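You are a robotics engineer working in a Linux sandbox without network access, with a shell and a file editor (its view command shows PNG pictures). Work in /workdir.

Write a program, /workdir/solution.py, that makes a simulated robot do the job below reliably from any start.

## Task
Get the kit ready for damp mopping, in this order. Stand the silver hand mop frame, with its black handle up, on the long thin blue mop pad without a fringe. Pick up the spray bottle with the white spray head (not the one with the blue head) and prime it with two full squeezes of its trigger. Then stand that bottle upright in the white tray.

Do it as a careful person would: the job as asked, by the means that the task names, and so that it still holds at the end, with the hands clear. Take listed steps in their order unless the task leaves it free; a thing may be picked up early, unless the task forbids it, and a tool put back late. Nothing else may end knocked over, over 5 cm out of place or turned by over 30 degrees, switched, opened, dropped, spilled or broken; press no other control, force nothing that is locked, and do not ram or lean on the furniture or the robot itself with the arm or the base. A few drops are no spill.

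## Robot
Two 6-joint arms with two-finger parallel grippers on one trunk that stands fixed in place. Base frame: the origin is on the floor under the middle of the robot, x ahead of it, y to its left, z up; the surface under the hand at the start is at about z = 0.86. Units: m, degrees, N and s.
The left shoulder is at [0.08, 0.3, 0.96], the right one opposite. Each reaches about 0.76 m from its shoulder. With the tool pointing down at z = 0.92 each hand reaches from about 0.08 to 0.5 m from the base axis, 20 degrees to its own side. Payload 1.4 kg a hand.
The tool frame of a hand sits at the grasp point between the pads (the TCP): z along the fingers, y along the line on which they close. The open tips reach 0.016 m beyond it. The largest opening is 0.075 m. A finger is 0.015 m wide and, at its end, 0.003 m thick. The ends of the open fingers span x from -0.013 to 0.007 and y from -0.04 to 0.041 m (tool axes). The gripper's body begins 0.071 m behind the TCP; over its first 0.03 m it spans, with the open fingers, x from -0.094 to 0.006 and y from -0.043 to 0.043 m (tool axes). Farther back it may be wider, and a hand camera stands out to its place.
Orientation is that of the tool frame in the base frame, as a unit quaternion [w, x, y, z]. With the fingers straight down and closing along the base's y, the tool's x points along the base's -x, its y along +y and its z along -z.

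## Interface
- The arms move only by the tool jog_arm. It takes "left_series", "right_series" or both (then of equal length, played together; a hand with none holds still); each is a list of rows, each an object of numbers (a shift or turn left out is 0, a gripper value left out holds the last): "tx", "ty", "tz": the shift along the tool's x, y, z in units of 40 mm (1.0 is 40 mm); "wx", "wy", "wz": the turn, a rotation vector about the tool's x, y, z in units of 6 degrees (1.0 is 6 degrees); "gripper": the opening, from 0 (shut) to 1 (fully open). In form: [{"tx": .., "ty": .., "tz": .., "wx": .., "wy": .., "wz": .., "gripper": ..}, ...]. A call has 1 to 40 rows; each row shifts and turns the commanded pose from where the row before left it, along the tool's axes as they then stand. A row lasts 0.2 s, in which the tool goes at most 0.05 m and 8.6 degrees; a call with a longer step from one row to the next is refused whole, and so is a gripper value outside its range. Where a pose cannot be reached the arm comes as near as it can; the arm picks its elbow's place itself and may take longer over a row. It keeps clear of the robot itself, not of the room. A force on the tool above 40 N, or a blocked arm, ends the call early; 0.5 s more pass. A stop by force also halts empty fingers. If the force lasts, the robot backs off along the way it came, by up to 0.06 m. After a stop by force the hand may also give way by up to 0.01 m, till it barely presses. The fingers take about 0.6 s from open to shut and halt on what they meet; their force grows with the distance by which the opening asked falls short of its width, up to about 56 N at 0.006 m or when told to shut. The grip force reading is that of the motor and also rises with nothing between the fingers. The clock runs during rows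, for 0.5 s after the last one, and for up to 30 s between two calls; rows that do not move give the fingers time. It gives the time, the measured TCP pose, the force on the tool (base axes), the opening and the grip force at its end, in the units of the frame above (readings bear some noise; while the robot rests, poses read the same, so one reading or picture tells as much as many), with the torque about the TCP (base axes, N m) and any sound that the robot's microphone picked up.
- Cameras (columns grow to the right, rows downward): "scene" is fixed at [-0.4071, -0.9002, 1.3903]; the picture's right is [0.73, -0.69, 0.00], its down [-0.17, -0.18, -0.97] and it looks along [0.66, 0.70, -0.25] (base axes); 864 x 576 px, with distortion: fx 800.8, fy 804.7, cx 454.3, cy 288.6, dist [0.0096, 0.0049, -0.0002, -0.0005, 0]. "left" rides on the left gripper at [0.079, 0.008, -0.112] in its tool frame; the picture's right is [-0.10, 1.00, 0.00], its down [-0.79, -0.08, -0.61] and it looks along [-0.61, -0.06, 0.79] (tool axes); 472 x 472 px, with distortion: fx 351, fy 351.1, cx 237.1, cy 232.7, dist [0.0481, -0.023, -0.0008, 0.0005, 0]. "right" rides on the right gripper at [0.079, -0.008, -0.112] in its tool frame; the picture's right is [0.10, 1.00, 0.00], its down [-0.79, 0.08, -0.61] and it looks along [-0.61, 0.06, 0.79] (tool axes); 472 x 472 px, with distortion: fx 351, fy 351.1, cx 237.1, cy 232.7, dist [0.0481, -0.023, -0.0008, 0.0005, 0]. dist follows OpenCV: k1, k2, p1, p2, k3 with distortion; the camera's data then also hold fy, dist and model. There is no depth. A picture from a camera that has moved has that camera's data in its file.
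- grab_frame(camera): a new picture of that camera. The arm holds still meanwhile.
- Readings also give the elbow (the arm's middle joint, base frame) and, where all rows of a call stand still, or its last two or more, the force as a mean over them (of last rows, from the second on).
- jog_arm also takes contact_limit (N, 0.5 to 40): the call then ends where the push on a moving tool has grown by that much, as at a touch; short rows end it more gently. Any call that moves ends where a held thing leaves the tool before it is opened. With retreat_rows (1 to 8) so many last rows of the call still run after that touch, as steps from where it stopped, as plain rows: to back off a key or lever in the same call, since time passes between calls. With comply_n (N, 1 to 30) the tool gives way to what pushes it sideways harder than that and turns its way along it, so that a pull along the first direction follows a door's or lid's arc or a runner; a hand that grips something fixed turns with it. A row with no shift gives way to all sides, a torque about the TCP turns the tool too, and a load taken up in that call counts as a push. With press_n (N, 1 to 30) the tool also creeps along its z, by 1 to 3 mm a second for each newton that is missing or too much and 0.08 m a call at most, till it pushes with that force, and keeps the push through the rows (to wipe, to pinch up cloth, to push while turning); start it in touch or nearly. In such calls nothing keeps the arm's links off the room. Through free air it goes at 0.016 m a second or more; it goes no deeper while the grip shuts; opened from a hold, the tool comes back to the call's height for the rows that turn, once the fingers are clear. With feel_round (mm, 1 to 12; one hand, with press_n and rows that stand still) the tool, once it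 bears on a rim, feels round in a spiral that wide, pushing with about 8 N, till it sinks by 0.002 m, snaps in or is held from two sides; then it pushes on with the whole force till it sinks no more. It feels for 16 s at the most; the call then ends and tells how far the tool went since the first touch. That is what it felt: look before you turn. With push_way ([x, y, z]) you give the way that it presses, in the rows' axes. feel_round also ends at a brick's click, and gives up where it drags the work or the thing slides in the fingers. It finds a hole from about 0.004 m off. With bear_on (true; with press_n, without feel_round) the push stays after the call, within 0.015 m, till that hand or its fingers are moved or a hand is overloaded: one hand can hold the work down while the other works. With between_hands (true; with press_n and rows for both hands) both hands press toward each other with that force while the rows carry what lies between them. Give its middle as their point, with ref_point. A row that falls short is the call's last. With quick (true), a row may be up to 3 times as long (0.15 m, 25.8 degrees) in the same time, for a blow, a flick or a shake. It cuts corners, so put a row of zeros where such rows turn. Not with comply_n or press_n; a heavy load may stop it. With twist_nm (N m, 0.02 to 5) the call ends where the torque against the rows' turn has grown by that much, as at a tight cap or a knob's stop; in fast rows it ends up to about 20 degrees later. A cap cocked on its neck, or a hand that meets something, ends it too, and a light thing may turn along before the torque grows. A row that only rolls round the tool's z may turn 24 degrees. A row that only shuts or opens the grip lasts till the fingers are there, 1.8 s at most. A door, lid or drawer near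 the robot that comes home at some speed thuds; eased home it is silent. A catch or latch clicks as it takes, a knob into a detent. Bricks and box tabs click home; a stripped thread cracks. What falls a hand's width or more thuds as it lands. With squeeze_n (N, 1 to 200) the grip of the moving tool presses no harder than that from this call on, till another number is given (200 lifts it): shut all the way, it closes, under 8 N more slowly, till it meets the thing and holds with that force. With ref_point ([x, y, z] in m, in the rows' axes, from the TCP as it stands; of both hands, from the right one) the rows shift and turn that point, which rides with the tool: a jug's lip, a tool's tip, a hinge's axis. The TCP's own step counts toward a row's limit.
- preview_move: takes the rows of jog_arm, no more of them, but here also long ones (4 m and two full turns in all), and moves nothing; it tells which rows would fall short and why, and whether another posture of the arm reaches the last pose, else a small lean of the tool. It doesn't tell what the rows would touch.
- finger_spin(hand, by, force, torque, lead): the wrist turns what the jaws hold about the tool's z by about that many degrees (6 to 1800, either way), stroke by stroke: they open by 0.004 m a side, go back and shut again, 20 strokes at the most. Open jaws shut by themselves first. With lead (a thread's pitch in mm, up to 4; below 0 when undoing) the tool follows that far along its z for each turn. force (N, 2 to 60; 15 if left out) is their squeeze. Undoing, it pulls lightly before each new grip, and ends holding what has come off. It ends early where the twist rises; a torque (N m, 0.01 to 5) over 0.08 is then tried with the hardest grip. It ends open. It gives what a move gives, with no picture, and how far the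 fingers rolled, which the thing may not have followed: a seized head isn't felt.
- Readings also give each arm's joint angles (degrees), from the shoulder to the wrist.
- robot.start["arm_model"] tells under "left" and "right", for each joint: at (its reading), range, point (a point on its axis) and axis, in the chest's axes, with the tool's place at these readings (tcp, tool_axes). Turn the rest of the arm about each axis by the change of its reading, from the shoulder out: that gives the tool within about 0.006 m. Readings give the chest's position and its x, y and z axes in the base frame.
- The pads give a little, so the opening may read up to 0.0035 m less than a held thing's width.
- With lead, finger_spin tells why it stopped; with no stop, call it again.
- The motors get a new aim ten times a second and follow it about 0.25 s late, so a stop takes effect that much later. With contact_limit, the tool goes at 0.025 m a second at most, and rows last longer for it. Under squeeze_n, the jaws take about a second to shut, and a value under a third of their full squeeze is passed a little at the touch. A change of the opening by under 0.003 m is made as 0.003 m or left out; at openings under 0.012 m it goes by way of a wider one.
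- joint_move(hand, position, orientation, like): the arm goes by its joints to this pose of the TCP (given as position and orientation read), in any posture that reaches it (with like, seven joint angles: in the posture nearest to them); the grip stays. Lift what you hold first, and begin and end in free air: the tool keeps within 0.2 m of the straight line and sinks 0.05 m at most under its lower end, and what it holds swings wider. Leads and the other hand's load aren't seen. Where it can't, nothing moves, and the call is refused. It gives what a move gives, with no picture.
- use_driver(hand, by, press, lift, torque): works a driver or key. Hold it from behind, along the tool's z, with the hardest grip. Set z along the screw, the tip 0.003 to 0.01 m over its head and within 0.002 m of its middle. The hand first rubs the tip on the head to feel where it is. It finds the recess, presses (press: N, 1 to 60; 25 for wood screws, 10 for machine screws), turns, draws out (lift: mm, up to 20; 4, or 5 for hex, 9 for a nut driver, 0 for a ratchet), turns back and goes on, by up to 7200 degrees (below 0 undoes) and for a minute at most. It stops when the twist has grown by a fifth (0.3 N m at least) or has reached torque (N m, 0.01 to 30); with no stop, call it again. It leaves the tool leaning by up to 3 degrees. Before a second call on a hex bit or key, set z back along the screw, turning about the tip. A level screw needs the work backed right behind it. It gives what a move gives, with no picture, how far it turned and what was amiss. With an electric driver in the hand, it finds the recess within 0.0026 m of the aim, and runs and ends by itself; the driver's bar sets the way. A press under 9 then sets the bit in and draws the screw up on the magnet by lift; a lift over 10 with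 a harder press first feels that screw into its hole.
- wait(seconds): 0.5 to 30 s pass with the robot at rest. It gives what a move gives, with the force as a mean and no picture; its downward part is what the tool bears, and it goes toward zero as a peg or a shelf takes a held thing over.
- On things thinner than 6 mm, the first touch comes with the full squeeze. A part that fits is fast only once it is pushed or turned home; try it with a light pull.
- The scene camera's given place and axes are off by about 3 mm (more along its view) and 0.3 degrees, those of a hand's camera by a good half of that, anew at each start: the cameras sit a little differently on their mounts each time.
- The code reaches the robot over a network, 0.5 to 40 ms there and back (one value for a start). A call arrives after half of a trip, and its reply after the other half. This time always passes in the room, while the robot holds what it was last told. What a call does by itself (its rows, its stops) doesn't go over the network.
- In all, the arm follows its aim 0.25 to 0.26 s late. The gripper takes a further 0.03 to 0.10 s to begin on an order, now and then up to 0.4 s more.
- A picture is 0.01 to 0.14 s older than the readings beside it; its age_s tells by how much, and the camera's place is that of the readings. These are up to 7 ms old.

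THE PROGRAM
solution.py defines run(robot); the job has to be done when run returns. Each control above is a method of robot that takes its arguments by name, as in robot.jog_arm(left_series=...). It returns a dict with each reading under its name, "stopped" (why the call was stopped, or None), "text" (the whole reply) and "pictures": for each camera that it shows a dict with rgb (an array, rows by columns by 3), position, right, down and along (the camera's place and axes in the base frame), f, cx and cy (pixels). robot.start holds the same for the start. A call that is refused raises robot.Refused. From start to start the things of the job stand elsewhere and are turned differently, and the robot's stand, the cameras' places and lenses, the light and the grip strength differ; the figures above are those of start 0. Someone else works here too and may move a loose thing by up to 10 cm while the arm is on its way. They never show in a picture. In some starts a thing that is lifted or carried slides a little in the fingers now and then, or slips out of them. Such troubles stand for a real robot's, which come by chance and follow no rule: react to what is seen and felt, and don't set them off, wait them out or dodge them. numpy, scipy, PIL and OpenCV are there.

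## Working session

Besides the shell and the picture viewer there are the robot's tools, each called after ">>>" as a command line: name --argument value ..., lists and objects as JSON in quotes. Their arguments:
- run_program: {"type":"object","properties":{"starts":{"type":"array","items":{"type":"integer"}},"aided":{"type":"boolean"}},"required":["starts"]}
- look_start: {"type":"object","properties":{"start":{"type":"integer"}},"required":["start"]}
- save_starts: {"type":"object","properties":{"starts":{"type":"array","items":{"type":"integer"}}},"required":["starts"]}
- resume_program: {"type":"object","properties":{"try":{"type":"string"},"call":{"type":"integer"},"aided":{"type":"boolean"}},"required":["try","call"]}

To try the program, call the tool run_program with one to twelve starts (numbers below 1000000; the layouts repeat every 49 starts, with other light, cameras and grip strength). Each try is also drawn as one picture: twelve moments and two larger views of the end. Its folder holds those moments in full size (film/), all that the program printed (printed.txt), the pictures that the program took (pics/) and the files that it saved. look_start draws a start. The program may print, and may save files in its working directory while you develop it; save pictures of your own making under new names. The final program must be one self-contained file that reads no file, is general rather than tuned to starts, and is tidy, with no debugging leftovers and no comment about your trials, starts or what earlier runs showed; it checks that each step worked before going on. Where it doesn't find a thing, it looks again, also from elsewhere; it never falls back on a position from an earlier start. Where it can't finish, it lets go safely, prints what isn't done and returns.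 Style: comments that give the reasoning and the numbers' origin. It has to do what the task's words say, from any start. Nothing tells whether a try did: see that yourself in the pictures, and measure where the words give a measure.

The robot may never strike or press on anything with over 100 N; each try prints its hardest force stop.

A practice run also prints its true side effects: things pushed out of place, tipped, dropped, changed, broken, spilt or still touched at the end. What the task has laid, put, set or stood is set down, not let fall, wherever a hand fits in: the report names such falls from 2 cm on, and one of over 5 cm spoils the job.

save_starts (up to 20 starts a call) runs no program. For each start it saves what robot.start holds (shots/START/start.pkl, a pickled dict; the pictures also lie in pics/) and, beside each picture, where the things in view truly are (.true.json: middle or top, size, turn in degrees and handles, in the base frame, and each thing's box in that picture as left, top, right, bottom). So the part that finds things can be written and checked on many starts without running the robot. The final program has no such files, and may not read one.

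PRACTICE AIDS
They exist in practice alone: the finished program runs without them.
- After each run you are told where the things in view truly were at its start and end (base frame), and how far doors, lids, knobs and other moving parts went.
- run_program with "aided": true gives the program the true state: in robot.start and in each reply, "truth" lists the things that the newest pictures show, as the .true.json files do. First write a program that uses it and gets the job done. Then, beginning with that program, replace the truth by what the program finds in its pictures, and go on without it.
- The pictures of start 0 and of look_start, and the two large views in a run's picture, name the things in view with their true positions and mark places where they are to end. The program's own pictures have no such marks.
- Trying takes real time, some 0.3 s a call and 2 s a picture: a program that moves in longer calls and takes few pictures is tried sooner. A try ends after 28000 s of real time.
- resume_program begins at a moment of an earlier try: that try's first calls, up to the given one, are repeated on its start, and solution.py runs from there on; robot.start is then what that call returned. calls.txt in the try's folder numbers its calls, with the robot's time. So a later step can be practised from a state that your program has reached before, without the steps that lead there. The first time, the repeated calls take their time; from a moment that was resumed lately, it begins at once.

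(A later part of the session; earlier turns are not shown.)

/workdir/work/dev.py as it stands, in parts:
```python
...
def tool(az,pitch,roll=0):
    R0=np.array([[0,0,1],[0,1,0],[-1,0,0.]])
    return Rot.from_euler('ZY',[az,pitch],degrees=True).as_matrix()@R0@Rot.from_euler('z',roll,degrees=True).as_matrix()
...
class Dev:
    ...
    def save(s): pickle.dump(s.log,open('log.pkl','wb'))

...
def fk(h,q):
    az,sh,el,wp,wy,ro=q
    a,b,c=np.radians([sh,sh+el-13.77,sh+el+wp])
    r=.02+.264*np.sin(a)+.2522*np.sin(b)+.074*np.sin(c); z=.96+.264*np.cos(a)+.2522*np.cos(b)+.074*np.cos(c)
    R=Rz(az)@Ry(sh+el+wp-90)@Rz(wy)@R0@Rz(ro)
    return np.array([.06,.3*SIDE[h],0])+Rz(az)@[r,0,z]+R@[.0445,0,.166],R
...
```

```bash
mkdir -p /workdir/work/src; cd /workdir/work/src; cat > 00_head.py <<'EOF'
"""Stand the mop frame on its pad, prime the spray bottle and stand it in the tray."""
import itertools
import math

import cv2
import numpy as np
from scipy.spatial.transform import Rotation

COUNTER = 0.86


class Trouble(Exception):
    """A step did not go as planned; the job looks afresh and tries again."""


EOF
cat > 10_geom.py <<'EOF'
# ---------------------------------------------------------------------------
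# Poses are 4 x 4 matrices in the base frame; angles are in degrees.
# ---------------------------------------------------------------------------

def shift(x=0.0, y=0.0, z=0.0):
    pose = np.eye(4)
    pose[:3, 3] = x, y, z
    return pose


def turn(axis, angle):
    i, j = {"x": (1, 2), "y": (2, 0), "z": (0, 1)}[axis]
    pose = np.eye(4)
    pose[i, i] = pose[j, j] = math.cos(math.radians(angle))
    pose[j, i] = math.sin(math.radians(angle))
    pose[i, j] = -pose[j, i]
    return pose


def screw(step):
    """The pose of a shift and a rotation vector (radians), six numbers in all."""
    pose = shift(*step[:3])
    pose[:3, :3] = Rotation.from_rotvec(step[3:]).as_matrix()
    return pose


def unscrew(pose):
    return np.r_[pose[:3, 3], Rotation.from_matrix(pose[:3, :3]).as_rotvec()]


def between(a, b):
    """Pose b as seen from pose a."""
    return np.linalg.inv(a) @ b


def apart(a, b):
    """The distance and the angle between two poses."""
    step = unscrew(between(a, b))
    return np.linalg.norm(step[:3]), math.degrees(np.linalg.norm(step[3:]))


def place(pose, points):
    return np.asarray(points) @ pose[:3, :3].T + pose[:3, 3]


def standing(x, y, heading, z=COUNTER):
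    return shift(x, y, z) @ turn("z", heading)


def heading_of(pose):
    return math.degrees(math.atan2(pose[1, 0], pose[0, 0]))


def lean_of(pose):
    return math.degrees(math.acos(min(1.0, pose[2, 2])))


def aimed(heading, pitch, roll=0.0):
    """A tool that points along the heading and by pitch below the level.

    Without roll the fingers close sideways and the camera hangs below them.
    """
    return turn("z", heading) @ turn("y", 90 + pitch) @ turn("z", roll)


def back(distance):
    return shift(z=-distance)


# ---------------------------------------------------------------------------
# The arms. Lengths and ranges are those of robot.start["arm_model"], with the
# joints in the order base, shoulder, elbow, wrist pitch, wrist yaw, roll.
# ---------------------------------------------------------------------------

BASE = {"left": np.array([0.06, 0.3, 0.96]), "right": np.array([0.06, -0.3, 0.96])}
SHOULDER, UPPER_ARM, FOREARM, WRIST = 0.02, 0.264, 0.2522, 0.074
CRANK = 13.77  # the elbow's reading when the arm is stretched straight
HAND = np.array([0.0445, 0.0, 0.166])  # from the wrist's yaw joint to the TCP, tool axes
LOWEST = np.array([-140, -88, 2, -88, -88, -118])
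HIGHEST = np.array([140, 118, 175, 88, 88, 118])
STIFFNESS = np.array([80, 80, 80, 10, 10, 10])  # N m per radian, measured by the sag under a load


def pose_of(side, joints):
    base, shoulder, elbow, pitch, yaw, roll = joints
    slopes = np.radians([shoulder, shoulder + elbow - CRANK, shoulder + elbow + pitch])
    links = np.array([UPPER_ARM, FOREARM, WRIST])
    return (shift(*BASE[side]) @ turn("z", base)
            @ shift(SHOULDER + links @ np.sin(slopes), 0, links @ np.cos(slopes))
            @ turn("y", shoulder + elbow + pitch - 90) @ aimed(yaw, 0, roll) @ shift(*HAND))


def joints_of(side, pose):
    """The joint angles for a pose, elbow up; None where the arm is too short."""
    x, y, z = pose[:3, 3] - pose[:3, :3] @ HAND - BASE[side]
    base = math.degrees(math.atan2(y, x))
    wrist = turn("z", -base) @ pose @ turn("y", -90)
    slope = math.atan2(-wrist[2, 0], wrist[0, 0])
    yaw = math.asin(np.clip(wrist[1, 0], -1, 1))
    roll = math.atan2(-wrist[1, 2], wrist[1, 1])
    out = math.hypot(x, y) - SHOULDER - WRIST * math.cos(slope)
    up = z + WRIST * math.sin(slope)
    cosine = (out ** 2 + up ** 2 - UPPER_ARM ** 2 - FOREARM ** 2) / (2 * UPPER_ARM * FOREARM)
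    if abs(cosine) > 1:
        return None
    bend = math.acos(cosine)
    shoulder = math.atan2(out, up) - math.atan2(FOREARM * math.sin(bend), UPPER_ARM + FOREARM * cosine)
    shoulder, elbow, slope, yaw, roll = np.degrees([shoulder, bend, slope, yaw, roll]) + [0, CRANK, 0, 0, 0]
    return np.array([base, shoulder, elbow, slope + 90 - shoulder - elbow, yaw, roll])


def leeway(side, *poses):
    """Degrees left to the nearest joint limit in the worst of the poses; negative if out of reach.

    The elbow's bend counts a third, since it runs out fast near full stretch.
    """
    least = 90.0
    for pose in poses:
        joints = joints_of(side, pose)
        if joints is None:
            return -90.0
        least = min(least, *(joints - LOWEST), *(HIGHEST - joints), (joints[2] - CRANK) / 3)
    return least


def against_sag(side, pose, load):
    """The pose to command so that the soft joints sag into the given one under a load (N)."""
    joints = joints_of(side, pose)
    if not load or joints is None:
        return pose
    levers = np.array([pose_of(side, joints + nudge)[2, 3] - pose_of(side, joints - nudge)[2, 3]
                       for nudge in np.eye(6) / 2]) / math.radians(1)
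    return pose_of(side, joints + np.degrees(load * levers / STIFFNESS))


def drawn_in(side, pose, distance=0.1):
    """The pose pulled level toward the arm's base, from where the arm can swing freely."""
    out = (pose[:3, 3] - pose[:3, :3] @ HAND - BASE[side])[:2]
    return shift(*(-distance * out / np.linalg.norm(out))) @ pose


class Arm:
    """One arm. It keeps track of the commanded pose, from which the rows of jog_arm count."""

    def __init__(self, robot, side):
        self.robot, self.side = robot, side
        self.reply = robot.start
        self.queue = []
        self.forget()

    def forget(self):
        """Start afresh from the measured pose, as the robot does after a stop."""
        self.command = self.goal = self.pose
        self.load = 0.0
        self.trim = np.zeros(3)

    @property
    def pose(self):
        w, x, y, z = self.reply[self.side + "_orientation"]
        return screw(np.r_[self.reply[self.side + "_position"], Rotation.from_quat([x, y, z, w]).as_rotvec()])

    @property
    def gap(self):
        return self.reply[self.side + "_finger_gap"]

    def plan(self, goal=None, load=None, swing=False, step=0.03, trim=None):
        """Add a leg that starts and ends gently: straight, or with swing evenly in the joints.

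        The load is the weight that the hand bears at the leg's end, step the longest row.
        """
        start, side = self.goal, self.side
        goal = start if goal is None else goal
        load = self.load if load is None else load
        if trim is None:
            trim = np.zeros(3) if swing else self.trim
        if leeway(side, goal) < 0:
            raise Trouble(f"the {side} hand cannot reach {goal[:3, 3].round(2)}")
        first, last = joints_of(side, start), joints_of(side, goal)
        way = unscrew(between(start, goal))

        def command(part):
            pose = pose_of(side, first + part * (last - first)) if swing else start @ screw(part * way)
            pose = against_sag(side, pose, self.load + part * (load - self.load))
            return shift(*(self.trim + part * (trim - self.trim))) @ pose

        for count in itertools.count(1):
            parts = np.arange(count + 1) / count
            poses = [command(part) for part in parts ** 2 * (3 - 2 * parts)]
            steps = np.array([apart(a, b) for a, b in zip(poses, poses[1:])])
            if (steps < [step, 7.5]).all():  # a row may turn 8.6 degrees
                break
            if count > 80:
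                raise Trouble(f"the {side} arm has no smooth way to {goal[:3, 3].round(2)}")
        self.queue += poses[1:]
        self.goal, self.load, self.trim = goal, load, trim
        return self

    def play(self, grip=None, **options):
        """Run the planned legs; a stop of any kind is trouble."""
        queue, self.queue = self.queue, []
        for first in range(0, len(queue), 40):
            rows = []
            for pose in queue[first:first + 40]:
                step = unscrew(between(self.command, pose))
                row = dict(zip(("tx", "ty", "tz", "wx", "wy", "wz"),
                               map(float, np.r_[step[:3] / 0.04, np.degrees(step[3:]) / 6])))
                rows.append(row if grip is None else {**row, "gripper": grip})
                self.command = pose
            self.reply = self.robot.jog_arm(**{self.side + "_series": rows}, **options)
            if self.reply["stopped"] or "out of reach" in self.reply["text"]:
                self.forget()
                raise Trouble(self.reply["stopped"] or f"the {self.side} arm fell short")

    def move(self, goal=None, grip=None, **how):
        self.plan(goal, **how).play(grip)

    def settle(self, within=0.0015):
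        """Friction leaves the tool some millimetres off its goal: lead the command by the miss."""
        for _ in range(3):
            miss = self.goal[:3, 3] - self.pose[:3, 3]
            if np.linalg.norm(miss) < within:
                break
            self.move(trim=np.clip(self.trim + 0.8 * miss, -0.02, 0.02))

    def fingers(self, opening, **options):
        """Set the opening (0 to 1) and give the fingers a second to get there."""
        self.queue += [self.command] * 5
        self.play(opening, **options)


EOF
cat > /workdir/work/build.py <<'EOF'
import glob
def build(out):
    open(out,'w').write(''.join(open(f).read() for f in sorted(glob.glob('/workdir/work/src/*.py'))).rstrip('\n')+'\n')
if __name__=='__main__':
    import sys
    build('/workdir/work/core.py')
    if len(sys.argv)>1: build(sys.argv[1])
EOF
cd /workdir; python3 work/build.py; cat > /tmp/t2.py <<'EOF'
import sys; sys.path.insert(0,'/workdir/work')
import dev, time
from core import *
rng=np.random.default_rng(0); e=0
for i in range(200):
    q=rng.uniform([-60,-30,30,-80,-80,-110],[60,60,150,80,80,110]); P=pose_of('left',q); p,R=dev.fk('left',q)
    e=max(e,abs(P[:3,3]-p).max(),abs(P[:3,:3]-R).max())
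    q2=joints_of('left',P)
    if q2 is None or abs(q2-q).max()>1e-6: print(q,q2)
print(e, abs(aimed(20,30,40)[:3,:3]-dev.tool(20,30,40)).max())
t=time.time(); [leeway('left',P) for _ in range(1000)]; print(time.time()-t)
EOF
python3 /tmp/t2.py 2>&1 | tail -8
```

```text
[ 54.016 -27.252  37.933 -75.549  26.551 -61.549] [-125.984   -4.868   46.247   23.489  -26.551  118.451]
[ 11.917 -27.454  70.777 -79.965  -2.794  23.76 ] [-168.083  -32.713   69.842   -0.487    2.794 -156.24 ]
4.440892098500626e-16 2.220446049250313e-16
0.01787424087524414
```

```bash
cd /workdir; cat > /tmp/t3.py <<'EOF'
import sys; sys.path.insert(0,'/workdir/work')
from core import *
def collar(d): return shift(z=.2215)@aimed(-d,0)@back(.005)
def head(p): return shift(z=.264)@aimed(0,p)
def lead(side,P,W=7.7): return 1000*apart(P,against_sag(side,P,W))[0]
print('pick: best delta per hand (min leeway over 0,0.09 back)')
for x in (.45,.5,.55,.6,.65,.7):
    s=''
    for y in (-.24,-.14,-.04,.06,.16,.26):
        B=standing(x,y,90); s+=' |'
        for side in('right','left'):
            ok=[d for d in range(0,71,5) if leeway(side,B@collar(d),B@collar(d)@back(.08))>4]
            s+=' %s%2d-%2d'%(side[0],ok[0],ok[-1]) if ok else '       '
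    print(x,s)
print('drop')
for x in (.44,.48,.52,.56):
    for y in (-.14,-.07,0,.07,.14):
        s=''
        for side,d in(('right',25),('right',40),('right',55),('left',55),('left',65)):
            ok=[a for a in range(-40,61,5) if leeway(side,standing(x,y,a)@collar(d),standing(x,y,a)@collar(d)@back(.07))>4]
            s+=' %s%d:%3d..%3d'%(side[0],d,ok[0],ok[-1]) if ok else ' '*13
        for p in (15,25):
            ok=[a for a in range(-40,61,5) if leeway('left',standing(x,y,a)@head(p),standing(x,y,a)@head(p)@back(.08),standing(x,y,a,.89)@head(p))>6]
            s+=' H%d:%3d..%3d'%(p,ok[0],ok[-1]) if ok else ' '*13
        print('%.2f %5.2f'%(x,y),s)
EOF
python3 /tmp/t3.py
```

```text
pick: best delta per hand (min leeway over 0,0.09 back)
0.45  | r40-70        | r25-70        | r 5-70        | r 0-70        | r 0-70 l65-70 | r 0-70 l55-70
0.5  | r35-70        | r20-70        | r 5-70        | r 0-70 l65-70 | r 0-70 l60-70 | r 5-70 l50-70
0.55  | r30-70        | r20-70        | r 5-70 l70-70 | r 0-70 l60-70 | r 0-70 l55-70 | r30-55 l45-70
0.6  | r30-70        | r20-70        | r 5-70 l65-70 | r 0-70 l55-70 | r15-70 l50-70 |        l40-70
0.65  | r30-70        | r15-70        | r10-70        | r15-70 l55-70 | r45-60 l45-70 |        l35-70
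0.7  | r25-70        | r25-70        | r25-70        | r40-70 l65-70 |        l50-70 |        l35-70
drop
0.44 -0.14  r25:  0.. 60 r40: 15.. 60 r55: 30.. 60 l55:-40.. 60 l65:-40.. 60 H15:-40.. -5 H25:-40..-25
0.44 -0.07  r25:  5.. 60 r40: 20.. 60 r55: 35.. 60 l55:-40.. 60 l65:-35.. 60 H15:-40.. 10 H25:-40.. -5
0.44  0.00  r25: 10.. 60 r40: 25.. 60 r55: 40.. 60 l55:-35.. 60 l65:-25.. 60 H15:-40.. 15 H25:-40.. 10
0.44  0.07  r25: 15.. 60 r40: 30.. 60 r55: 45.. 60 l55:-25.. 60 l65:-15.. 60 H15:-40.. 20 H25:-40.. 20
0.44  0.14  r25: 15.. 60 r40: 30.. 60 r55: 45.. 60 l55:-15.. 60 l65: -5.. 60 H15:-40.. 30 H25:-40.. 25
0.48 -0.14  r25: -5.. 60 r40: 10.. 60 r55: 25.. 60 l55:-40.. 60 l65:-40.. 60 H15:-40..-15             
0.48 -0.07  r25:  0.. 60 r40: 15.. 60 r55: 30.. 60 l55:-40.. 60 l65:-35.. 60 H15:-40..  5 H25:-40..-10
0.48  0.00  r25:  5.. 60 r40: 20.. 60 r55: 35.. 60 l55:-35.. 60 l65:-25.. 60 H15:-40.. 20 H25:-40.. 10
0.48  0.07  r25: 10.. 60 r40: 25.. 60 r55: 40.. 60 l55:-25.. 60 l65:-15.. 60 H15:-40.. 25 H25:-40.. 20
0.48  0.14  r25: 15.. 60 r40: 30.. 60 r55: 45.. 60 l55:-15.. 60 l65: -5.. 60 H15:-40.. 30 H25:-40.. 30
0.52 -0.14  r25:-10.. 60 r40:  5.. 60 r55: 20.. 60 l55:-40.. 60 l65:-40.. 60 H15:-40..-25             
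0.52 -0.07  r25:  0.. 60 r40: 15.. 60 r55: 30.. 60 l55:-40.. 60 l65:-30.. 60 H15:-40..  0 H25:-40..-25
0.52  0.00  r25:  0.. 60 r40: 15.. 60 r55: 30.. 60 l55:-35.. 60 l65:-25.. 60 H15:-40.. 20 H25:-40..  5
0.52  0.07  r25:  5.. 60 r40: 20.. 60 r55: 35.. 60 l55:-25.. 60 l65:-15.. 60 H15:-40.. 30 H25:-40.. 20
0.52  0.14  r25: 10.. 60 r40: 25.. 60 r55: 40.. 60 l55:-15.. 60 l65: -5.. 60 H15:-40.. 35 H25:-40.. 30
0.56 -0.14  r25:-10.. 60 r40:  5.. 60 r55: 20.. 60 l55:-35.. 60 l65:-25.. 60                          
0.56 -0.07  r25: -5.. 60 r40: 10.. 60 r55: 25.. 60 l55:-40.. 60 l65:-30.. 60 H15:-40..-10             
0.56  0.00  r25:  0.. 60 r40: 15.. 60 r55: 30.. 60 l55:-35.. 60 l65:-25.. 60 H15:-40.. 10 H25:-40..-10
0.56  0.07  r25:  5.. 60 r40: 20.. 60 r55: 35.. 60 l55:-25.. 60 l65:-15.. 60 H15:-40.. 25 H25:-40.. 10
0.56  0.14  r25: 15.. 60 r40: 30.. 60 r55: 45.. 60 l55:-15.. 60 l65: -5.. 60 H15:-40.. 35 H25:-40.. 25
```

```bash
cd /workdir; cat > work/probe1.py <<'EOF'
import sys; sys.path.insert(0,'/workdir/work')
from core import *
import pickle
np.set_printoptions(precision=3,suppress=True,linewidth=170)
NAMES={'frame':'hand mop frame','pad':'damp mop pad','bottle':'disinfectant spray bottle','tray':'soaking tray'}
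def true_pose(T,name):
    t=T[NAMES[name]]; c=np.array(t['centre'])
    if name=='pad':
        k=np.array(t['own_corners']); e=[k[1]-k[0],k[2]-k[1]]; d=max(e,key=np.linalg.norm)
        return standing(*k.mean(0)[:2],np.degrees(np.arctan2(d[1],d[0]))%180)
    if name=='bottle':
        tr=T['trigger']; v=np.array(tr['axis']); v/=np.linalg.norm(v); w=np.array(tr['pivot'])-c; w-=v*(w@v); w/=np.linalg.norm(w)
        a=np.arctan2(.030,.142); z=np.cos(a)*w-np.sin(a)*np.cross(v,w); u=np.cross(v,z)
        P=np.eye(4); P[:3,:3]=np.c_[u,v,z]; P[:3,3]=c-.115*z; return P
    return standing(c[0],c[1],t['yaw']%180,c[2]-(.0425 if name=='frame' else .035))
def collar(d): return shift(z=.2215)@aimed(-d,0)@back(.005)
def head(p): return shift(z=.264)@aimed(0,p)
def clear_of(pose,half,xy):
    p=np.abs(place(np.linalg.inv(pose),[*xy,COUNTER])[:2])-half
    return np.linalg.norm(np.maximum(p,0))
def hold_leeway(B,p): return leeway('left',B@head(p),B@head(p)@back(.08),shift(z=.03)@B@head(p))
def plan_turn(B,tray,pad,xmin):
    spots=[(x,y) for x in np.arange(xmin,.57,.02) for y in np.arange(-.15,.2,.02)
           if min(clear_of(tray,(.18,.115),(x,y)),clear_of(pad,(.225,.07),(x,y)))>.043+.025]
    best=None
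    picks={d:leeway('right',B@collar(d),B@collar(d)@back(.09)) for d in range(-30,61,5)}
    for (x,y),a in itertools.product(spots,range(-20,61,5)):
        there=standing(x,y,a); hl=max(min(hold_leeway(there,p),12)+p/10 for p in(10,25))
        for d,m in picks.items():
            if m<4: continue
            m2=leeway('right',there@collar(d),there@collar(d)@back(.07))
            if m2<4: continue
            v=hl+.5*min(m,m2,12)-.1*abs(d)-.05*a-15*np.hypot(x-B[0,3],y-B[1,3])
            if best is None or v>best[0]: best=(v,d,there,hl,m,m2)
    return best
PARK={'left':shift(.22,.42,1.07)@aimed(30,60),'right':shift(.22,-.42,1.07)@aimed(-30,60)}
class Job:
    def __init__(s,robot):
        s.robot=robot; s.L=Arm(robot,'left'); s.R=Arm(robot,'right'); s.T={t['name']:t for t in robot.start['truth']}; s.log=[]; s.last={}; s.n=0
    def pic(s,c,tag):
        x=s.robot.grab_frame(camera=c)
        for t in x['truth']: s.T[t['name']]=t
        a={'left':s.L,'right':s.R}.get(c)
        s.log.append(dict(cam=c,tag=tag,pic=x['pictures'][c],T=dict(s.T),seen=[t['name'] for t in x['truth']],L=s.L.pose,R=s.R.pose,gap=(s.L.gap,s.R.gap)))
        for n in NAMES:
            if NAMES[n] in s.T and (n!='bottle' or 'trigger' in s.T):
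                P=true_pose(s.T,n)
                if n not in s.last or apart(P,s.last[n])[0]>.004 or apart(P,s.last[n])[1]>3:
                    if n in s.last: print('   ',tag,n,P[:3,3],'hd %.0f lean %.0f'%(heading_of(P),lean_of(P)))
                    s.last[n]=P
    def see(s,c,name,tag):
        s.pic(c,tag); return true_pose(s.T,name)
    def say(s,a,tag):
        d=unscrew(between(a.pose,a.goal)); print(a.side[0],a.reply['t'],tag,'miss',np.round((a.pose-a.goal)[:3,3]*1000,1),'lead %.0f'%(1000*apart(a.pose,a.command)[0]),'gap',a.gap,a.reply[a.side+'_grip_force'],[l for l in a.reply['text'].split('\n') if 'heard' in l] or '')
    def approach(s,a,name,X,grip,offs,opening):
        a.plan(drawn_in(a.side,X@grip@back(offs[0]),.08),swing=True).play(opening)
        X=s.see(a.side,name,name+'_far')
        for o in offs:
            a.move(X@grip@back(o),step=.02)
            if o<.06: a.settle()
            X=s.see(a.side,name,'%s_%d'%(name,o*1000))
        return X
    def leave(s,a,d):
        a.plan(a.goal@back(d),step=.015).plan(drawn_in(a.side,a.goal,.08)).play()
    def start(s):
        for a in(s.L,s.R):
            p=a.pose; h=math.degrees(math.atan2(*(p[:2,3]-BASE[a.side][:2])[::-1]))
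            if p[2,3]<.95: a.plan(shift(z=.03)@p).plan(shift(*p[:2,3],1.02)@aimed(h,65))
            a.move(PARK[a.side],swing=True)
        s.pic('scene','parked')
    def frame(s):
        R=s.R; pad=true_pose(s.T,'pad')
        R.move(shift(.28,pad[1,3],1.05)@aimed(0,70),swing=True)
        F=s.see('right','frame','survey'); B=true_pose(s.T,'bottle'); s.x0=F[0,3]
        for p in(50,45,40,35,30):
            grip=shift(z=.073)@aimed(-90,p,-90)
            if leeway('right',shift(z=.05)@pad@grip)>5: break
        F=s.approach(R,'frame',F,grip,(.1,.04,0),1.)
        R.fingers(0.); s.say(R,'frame grip')
        R.move(shift(z=.04)@R.goal,load=4.7,step=.02); s.say(R,'lifted')
        s.pic('right','frame_lifted'); pad=s.see('scene','pad','frame_lifted')
        to=shift(z=.01)@pad@grip; y=min(pad[1,3],B[1,3]-.31)
        R.plan(shift(R.goal[0,3]-to[0,3],y-to[1,3],.035)@to,step=.02).plan(shift(0,y-to[1,3],.035)@to,step=.02).play(); R.settle(.003); s.say(R,'over')
        s.pic('right','frame_over'); pad=s.see('scene','pad','frame_over'); to=shift(z=.008)@pad@grip
        R.plan(to,step=.01).plan(load=0,step=.015).play(); R.fingers(1.); s.say(R,'down')
        R.move(R.goal@back(.1),step=.02); s.pic('right','frame_done')
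        R.plan(drawn_in('right',R.goal,.08)).plan(PARK['right'],swing=True).play()
        s.pic('scene','frame_done')
    def turn_bottle(s):
        R=s.R; B=true_pose(s.T,'bottle')
        v,d,there,hl,m,m2=plan_turn(B,true_pose(s.T,'tray'),true_pose(s.T,'pad'),max(.44,min(getattr(s,'x0',.45),.48)))
        print('turn',d,there[:2,3],'%.0f'%heading_of(there),'%.0f %.0f %.0f'%(hl,m,m2))
        B=s.approach(R,'bottle',B,collar(d),(.09,.04,0),.8)
        R.fingers(0.); s.say(R,'collar'); s.pic('right','collar_shut')
        to=there@collar(d)
        R.plan(shift(z=.03)@R.goal,load=7.7,step=.025).plan(shift(z=.025)@to,step=.025).plan(shift(z=-.002)@to,step=.012).plan(load=0,step=.02).play()
        s.say(R,'turned'); s.pic('scene','turned')
        R.fingers(.8); R.move(R.goal@back(.07),step=.015); s.pic('right','collar_left')
        R.plan(drawn_in('right',R.goal,.1)).plan(PARK['right'],swing=True).play()
        s.pic('scene','turn_done')
    def hold(s):
        L=s.L; B=true_pose(s.T,'bottle')
        p=s.p=max((10,15,20,25),key=lambda p:min(hold_leeway(B,p),8)+p/100); print('pitch',p,hold_leeway(B,p))
        B=s.approach(L,'bottle',B,head(p),(.08,.04,0),.8)
        L.fingers(0.); s.say(L,'head'); s.pic('left','head_shut')
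        L.plan(shift(z=.03)@L.goal,load=7.7,step=.02).plan(standing(.44,.06,-8,COUNTER+.09)@head(p),step=.02).play(); s.say(L,'up')
        s.pic('left','head_up'); s.pic('scene','head_up')
    def prime(s):
        R=s.R; pinch=shift(.013,0,.2215)@aimed(90,0)@back(.004)
        B=s.approach(R,'bottle',true_pose(s.T,'bottle'),pinch,(.09,.04,0),1.)
        for i in range(2):
            R.fingers(0.); s.say(R,'squeeze'); s.pic('right','squeezed'); print('   trig',s.T['trigger']['now']); s.pic('scene','squeezed')
            R.fingers(1.); s.say(R,'let go'); s.pic('right','released'); print('   trig',s.T['trigger']['now'])
        s.leave(R,.08)
        R.move(shift(.27,-.08,1.13)@aimed(55,50),swing=True); s.pic('right','tray_survey')
    def stand(s):
        L=s.L; tray=s.see('scene','tray','primed')
        best=None
        for a in range(-45,46,15):
            for dx in(0,-.02):
              for dy in(0,-.04,-.08):
                to=standing(tray[0,3]+dx,tray[1,3]+dy,a,COUNTER+.007)@head(s.p); hi=shift(z=.09)@to
                v=min(leeway('left',to,hi,to@back(.08)),12)-max(0,1000*apart(hi,against_sag('left',hi,7.7))[0]-55)+20*dy+50*dx-abs(a+10)*.01
                if best is None or v>best[0]: best=(v,to,hi)
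        v,to,hi=best; print('tray',v,to[:3,3],heading_of(to@np.linalg.inv(head(s.p))))
        L.plan(shift(z=hi[2,3]-L.goal[2,3])@L.goal,step=.02).plan(hi,step=.02).play(); s.say(L,'over tray')
        s.pic('scene','over_tray'); s.pic('right','over_tray')
        L.plan(shift(z=-.002)@to,step=.015).plan(load=0,step=.02).play(); s.say(L,'in tray')
        L.fingers(.8); L.move(L.goal@back(.08),step=.015); s.pic('left','stood')
        L.plan(drawn_in('left',L.goal,.06)).plan(PARK['left'],swing=True).play()
        s.pic('scene','end'); s.pic('right','end')
def run(robot,steps=('start','frame','turn_bottle','hold','prime','stand')):
    j=Job(robot)
    try:
        for st in steps: getattr(j,st)()
    except Trouble as e: print('TROUBLE',e); j.pic('scene','trouble')
    finally: pickle.dump(j.log,open('log.pkl','wb'))
EOF
cat > solution.py <<'EOF'
import sys; sys.path.insert(0,'/workdir/work')
from probe1 import run
EOF
python3 - <<'EOF'
import sys,time; sys.path.insert(0,'/workdir/work')
from probe1 import *
print([leeway(s,PARK[s]) for s in PARK],leeway('right',shift(.27,-.08,1.13)@aimed(55,50)),[leeway('right',shift(.28,y,1.05)@aimed(0,70)) for y in(-.16,-.3,-.46)])
for i in (0,1,2,10,21,22,28,45):
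    T={t['name']:t for t in json.load(open(f'/workdir/shots/{i}/pics/000_scene.true.json'))['things']} if (json:=__import__('json')) else 0
    t=time.time(); B=true_pose(T,'bottle'); v,d,there,hl,m,m2=plan_turn(B,true_pose(T,'tray'),true_pose(T,'pad'),.45)
    print(i,B[:3,3],round(heading_of(B)),round(lean_of(B),1),'->',d,there[:2,3],round(heading_of(there)),np.round([hl,m,m2]),round(time.time()-t,1))
EOF
```

```text
[np.float64(15.773859178518578), np.float64(15.773859178518578)] 21.645201694924367 [np.float64(12.283292331071422), np.float64(13.496125259588823), np.float64(11.825390174943479)]
0 [0.55 0.06 0.86] 90 0.0 -> 5 [0.55 0.07] -10 [14. 15. 14.] 1.0
1 [0.6  0.01 0.86] 90 0.0 -> 10 [0.55 0.05] -5 [14. 14. 15.] 1.2Traceback (most recent call last):
  File "<stdin>", line 6, in <module>
  File "/workdir/work/probe1.py", line 12, in true_pose
    tr=T['trigger']; v=np.array(tr['axis']); v/=np.linalg.norm(v); w=np.array(tr['pivot'])-c; w-=v*(w@v); w/=np.linalg.norm(w)
       ~^^^^^^^^^^^
KeyError: 'trigger'
```

```bash
cd /workdir; python3 - <<'EOF'
s=open('work/probe1.py').read()
s=s.replace("""    if name=='bottle':
        tr=""","""    if name=='bottle':
        if 'trigger' not in T or T['trigger'].get('n',0)<t.get('n',0): return standing(c[0],c[1],t['yaw']+180,c[2]-.115)
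        if T['trigger'].get('n',0)>t.get('n',0):
            tr=T['trigger']; v=np.array(tr['axis']); return shift(*tr['pivot'])@turn('z',np.degrees(np.arctan2(v[1],v[0]))-90)@shift(-.03,0,-.257)
        tr=""")
s=s.replace("for t in x['truth']: s.T[t['name']]=t","s.n+=1\n        for t in x['truth']: s.T[t['name']]=dict(t,n=s.n)")
s=s.replace(" and (n!='bottle' or 'trigger' in s.T)","")
open('work/probe1.py','w').write(s)
EOF
```

```text
(no output)
```

>>> run_program --starts '[25]' --aided true

```text
start 25: the program ran to its end; ended at 140 s after 102 calls; force stops 0; side effects: none; picture: runs/013_start25/film.png
truly, at the start (base frame, m): hand mop frame middle [0.44, -0.26, 0.902], turned -90.0 degrees; damp mop pad middle [0.6, -0.26, 0.865], its own corners [[0.539, -0.061, 0.865], [0.526, -0.454, 0.865], [0.661, -0.459, 0.865], [0.674, -0.066, 0.865]], 100% lying open; disinfectant spray bottle middle [0.55, 0.06, 0.975], turned -90.0 degrees; trigger middle [0.55, 0.097, 1.094], turned to -0.0 degrees (shut 0.0, open 20.0); soaking tray middle [0.476, 0.389, 0.895], turned -167.0 degrees; high absorbency mop pad middle [0.75, 0.32, 0.871], its own corners [[0.673, 0.517, 0.871], [0.687, 0.118, 0.871], [0.827, 0.123, 0.871], [0.813, 0.522, 0.871]], 100% lying open; glove drawer middle [0.54, -0.507, 0.719], slid to 0.0 (shut 0.0, open 0.4); spray head middle [0.55, 0.071, 1.011], turned -90.0 degrees
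truly, at the end (base frame, m): hand mop frame middle [0.598, -0.26, 0.912], turned -92.0 degrees; damp mop pad middle [0.6, -0.262, 0.865], its own corners [[0.54, -0.062, 0.865], [0.525, -0.456, 0.865], [0.66, -0.461, 0.865], [0.675, -0.067, 0.865]], 100% lying open; disinfectant spray bottle middle [0.478, 0.383, 0.979], turned 166.0 degrees; trigger middle [0.514, 0.374, 1.098], turned to -0.0 degrees (shut 0.0, open 20.0); soaking tray middle [0.476, 0.389, 0.895], turned -167.0 degrees; spray head middle [0.489, 0.38, 1.015], turned 166.0 degrees
truly, parts that move: trigger turns from 0 (shut) to 20 (open) degrees: -0 at the start, -0 to -0 on the way, -0 at the end; glove drawer slides from 0 (shut) to 400 (open) mm: 0 at the start, 0 to 0 on the way, 0 at the end; brush drawer slides from 0 (shut) to 400 (open) mm: 0 at the start, 0 to 0 on the way, 0 at the end
r 23.9 frame grip miss [-0.6 -0.5 -1.1] lead 3 gap 0.0216 59.7 
r 25.6 lifted miss [-0.7 -1.2 -9.4] lead 37 gap 0.0216 60.1 
    frame_lifted frame [ 0.439 -0.26   0.89 ] hd 90 lean 0
r 28.9 over miss [-2.3  0.8  1.7] lead 36 gap 0.0216 60.4 
    frame_over frame [ 0.598 -0.259  0.906] hd 87 lean 0
r 34.0 down miss [-2.8  1.7  0.6] lead 6 gap 0.0749 0.0 
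    frame_done frame [ 0.598 -0.26   0.87 ] hd 88 lean 0
turn 5 [0.54 0.05] -10 14 15 14
r 58.4 collar miss [ 2.  -0.3  0. ] lead 8 gap 0.0317 59.8 
r 66.3 turned miss [ 1.5 -0.4  1. ] lead 9 gap 0.0317 60.0 
    turned bottle [0.547 0.05  0.861] hd -10 lean 1
pitch 25 14.56070522824865
l 93.3 head miss [1.1 2.3 0.5] lead 5 gap 0.0234 59.5 
l 97.3 up miss [  6.9  -7.1 -11.7] lead 68 gap 0.0231 60.4 
    head_up bottle [0.442 0.05  0.936] hd -9 lean 1
    bottle_0 bottle [0.446 0.062 0.937] hd -6 lean 1
r 111.8 squeeze miss [-1.8  3.4 -1.4] lead 6 gap 0.0307 60.1 
   trig -0.0
r 113.7 let go miss [-7.5  6.3 -0.4] lead 11 gap 0.0749 0.1 
    released bottle [0.447 0.066 0.937] hd -5 lean 1
   trig -0.0
r 115.7 squeeze miss [-2.   4.6 -0.7] lead 7 gap 0.032 59.9 
    squeezed bottle [0.44  0.06  0.936] hd -7 lean 1
   trig -0.0
r 117.5 let go miss [-8.8  8.5  0.2] lead 13 gap 0.0746 0.1 
    released bottle [0.445 0.064 0.937] hd -6 lean 1
   trig -0.0
    tray_survey bottle [0.442 0.055 0.937] hd -7 lean 1
tray 11.95 [0.476 0.389 1.131] -15.000000000000002
l 129.5 over tray miss [-0.1 -2.9 -0.7] lead 53 gap 0.0231 59.8 
    over_tray bottle [0.474 0.381 0.955] hd -13 lean 1
l 132.7 in tray miss [ 3.9 -1.6 -0.5] lead 2 gap 0.0231 60.1 
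    stood bottle [0.478 0.383 0.864] hd -13 lean 0
```

```bash
cd /workdir; cat > work/logmont.py <<'EOF'
import sys,pickle
from PIL import Image, ImageDraw
def sheet(items,out,cols,size):
    rows=(len(items)+cols-1)//cols; M=Image.new('RGB',(size[0]*cols,size[1]*rows))
    for k,(im,lab) in enumerate(items):
        i=Image.fromarray(im); i.thumbnail(size,Image.LANCZOS) if max(i.width/size[0],i.height/size[1])>1 else None
        ImageDraw.Draw(i).text((4,4),lab,fill=(255,255,0)); M.paste(i,((k%cols)*size[0],(k//cols)*size[1]))
    M.save(out)
if __name__=='__main__':
    log=pickle.load(open(sys.argv[1]+'/log.pkl','rb')); sel=sys.argv[4:]
    items=[(e['pic']['rgb'],'%d %s %s'%(k,e['cam'],e['tag'])) for k,e in enumerate(log) if (str(k) in sel) or ('hand' in sel and e['cam']!='scene') or ('scene' in sel and e['cam']=='scene')]
    w=int(sys.argv[3]); sheet(items,'/workdir/work/m1.png',int(sys.argv[2]),(w,w*2//3 if all('scene' in l for _,l in items) else w))
EOF
python3 work/logmont.py runs/013_start25 6 320 hand
```

```text
(no output)
```

View /workdir/work/m1.png

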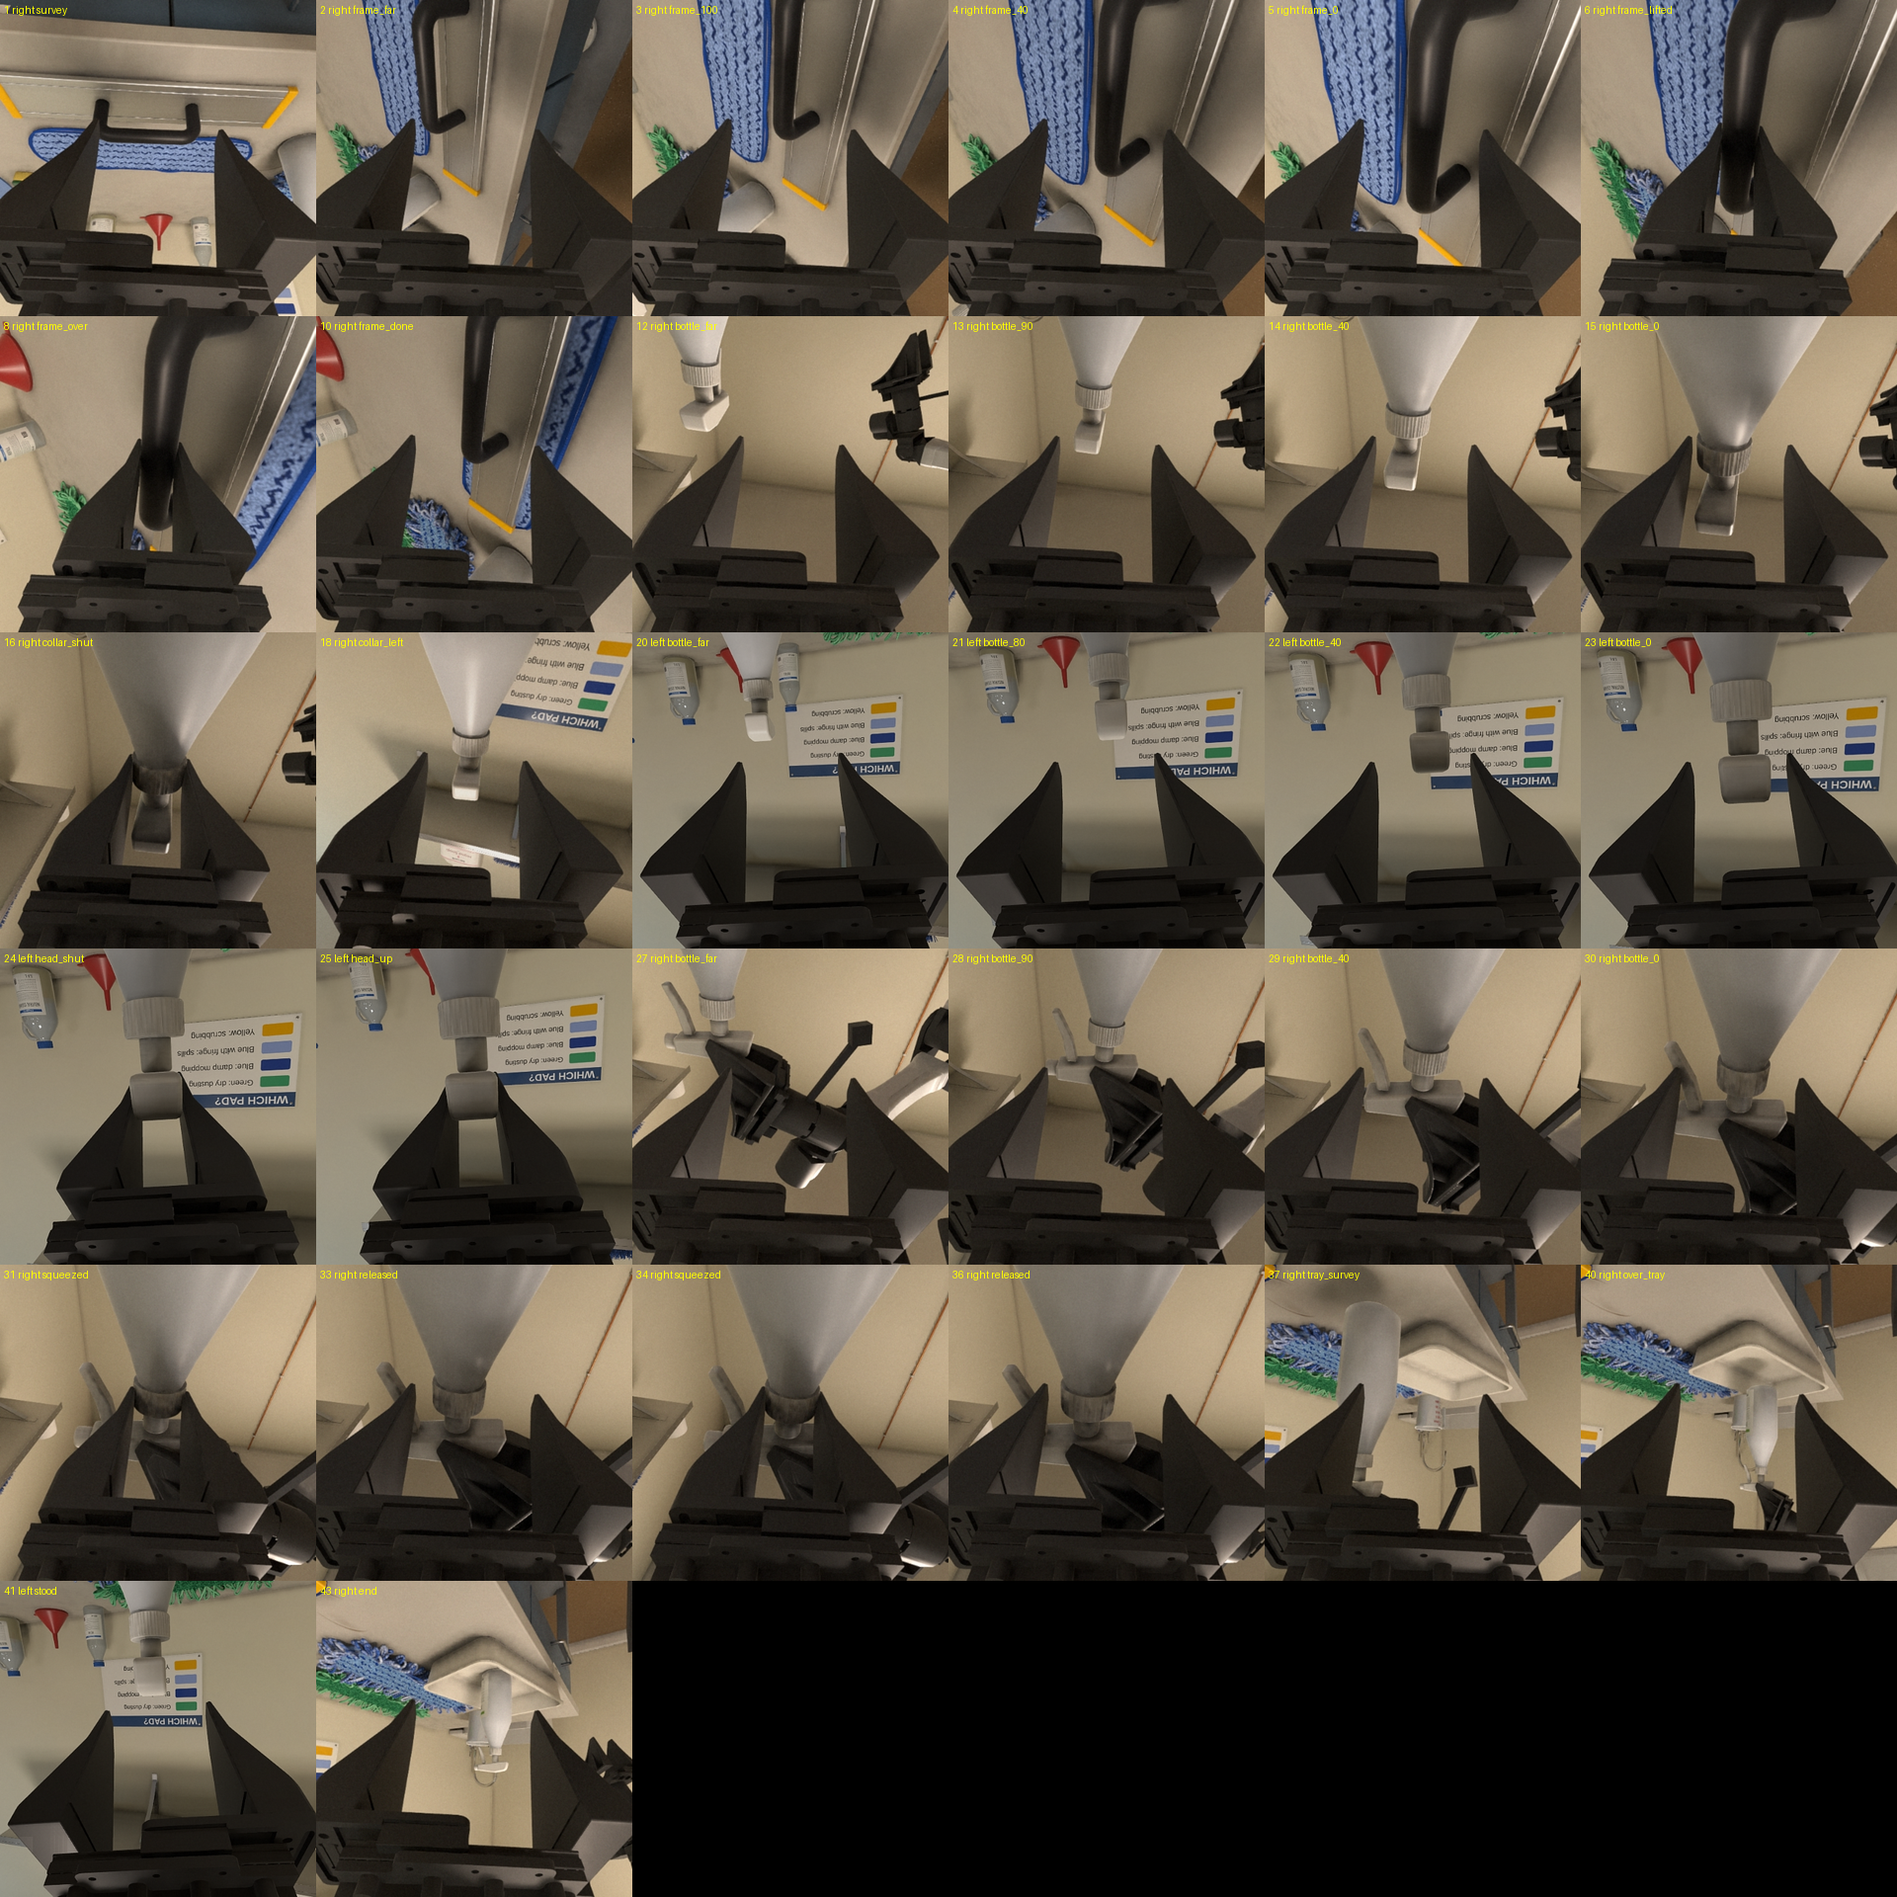

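```bash
cd /workdir; cat > solution.py <<'EOF'
import sys; sys.path.insert(0,'/workdir/work')
import probe1, contextlib
def run(robot):
    with open('dev.txt','w') as f, contextlib.redirect_stdout(f): probe1.run(robot)
EOF
```

```text
(no output)
```

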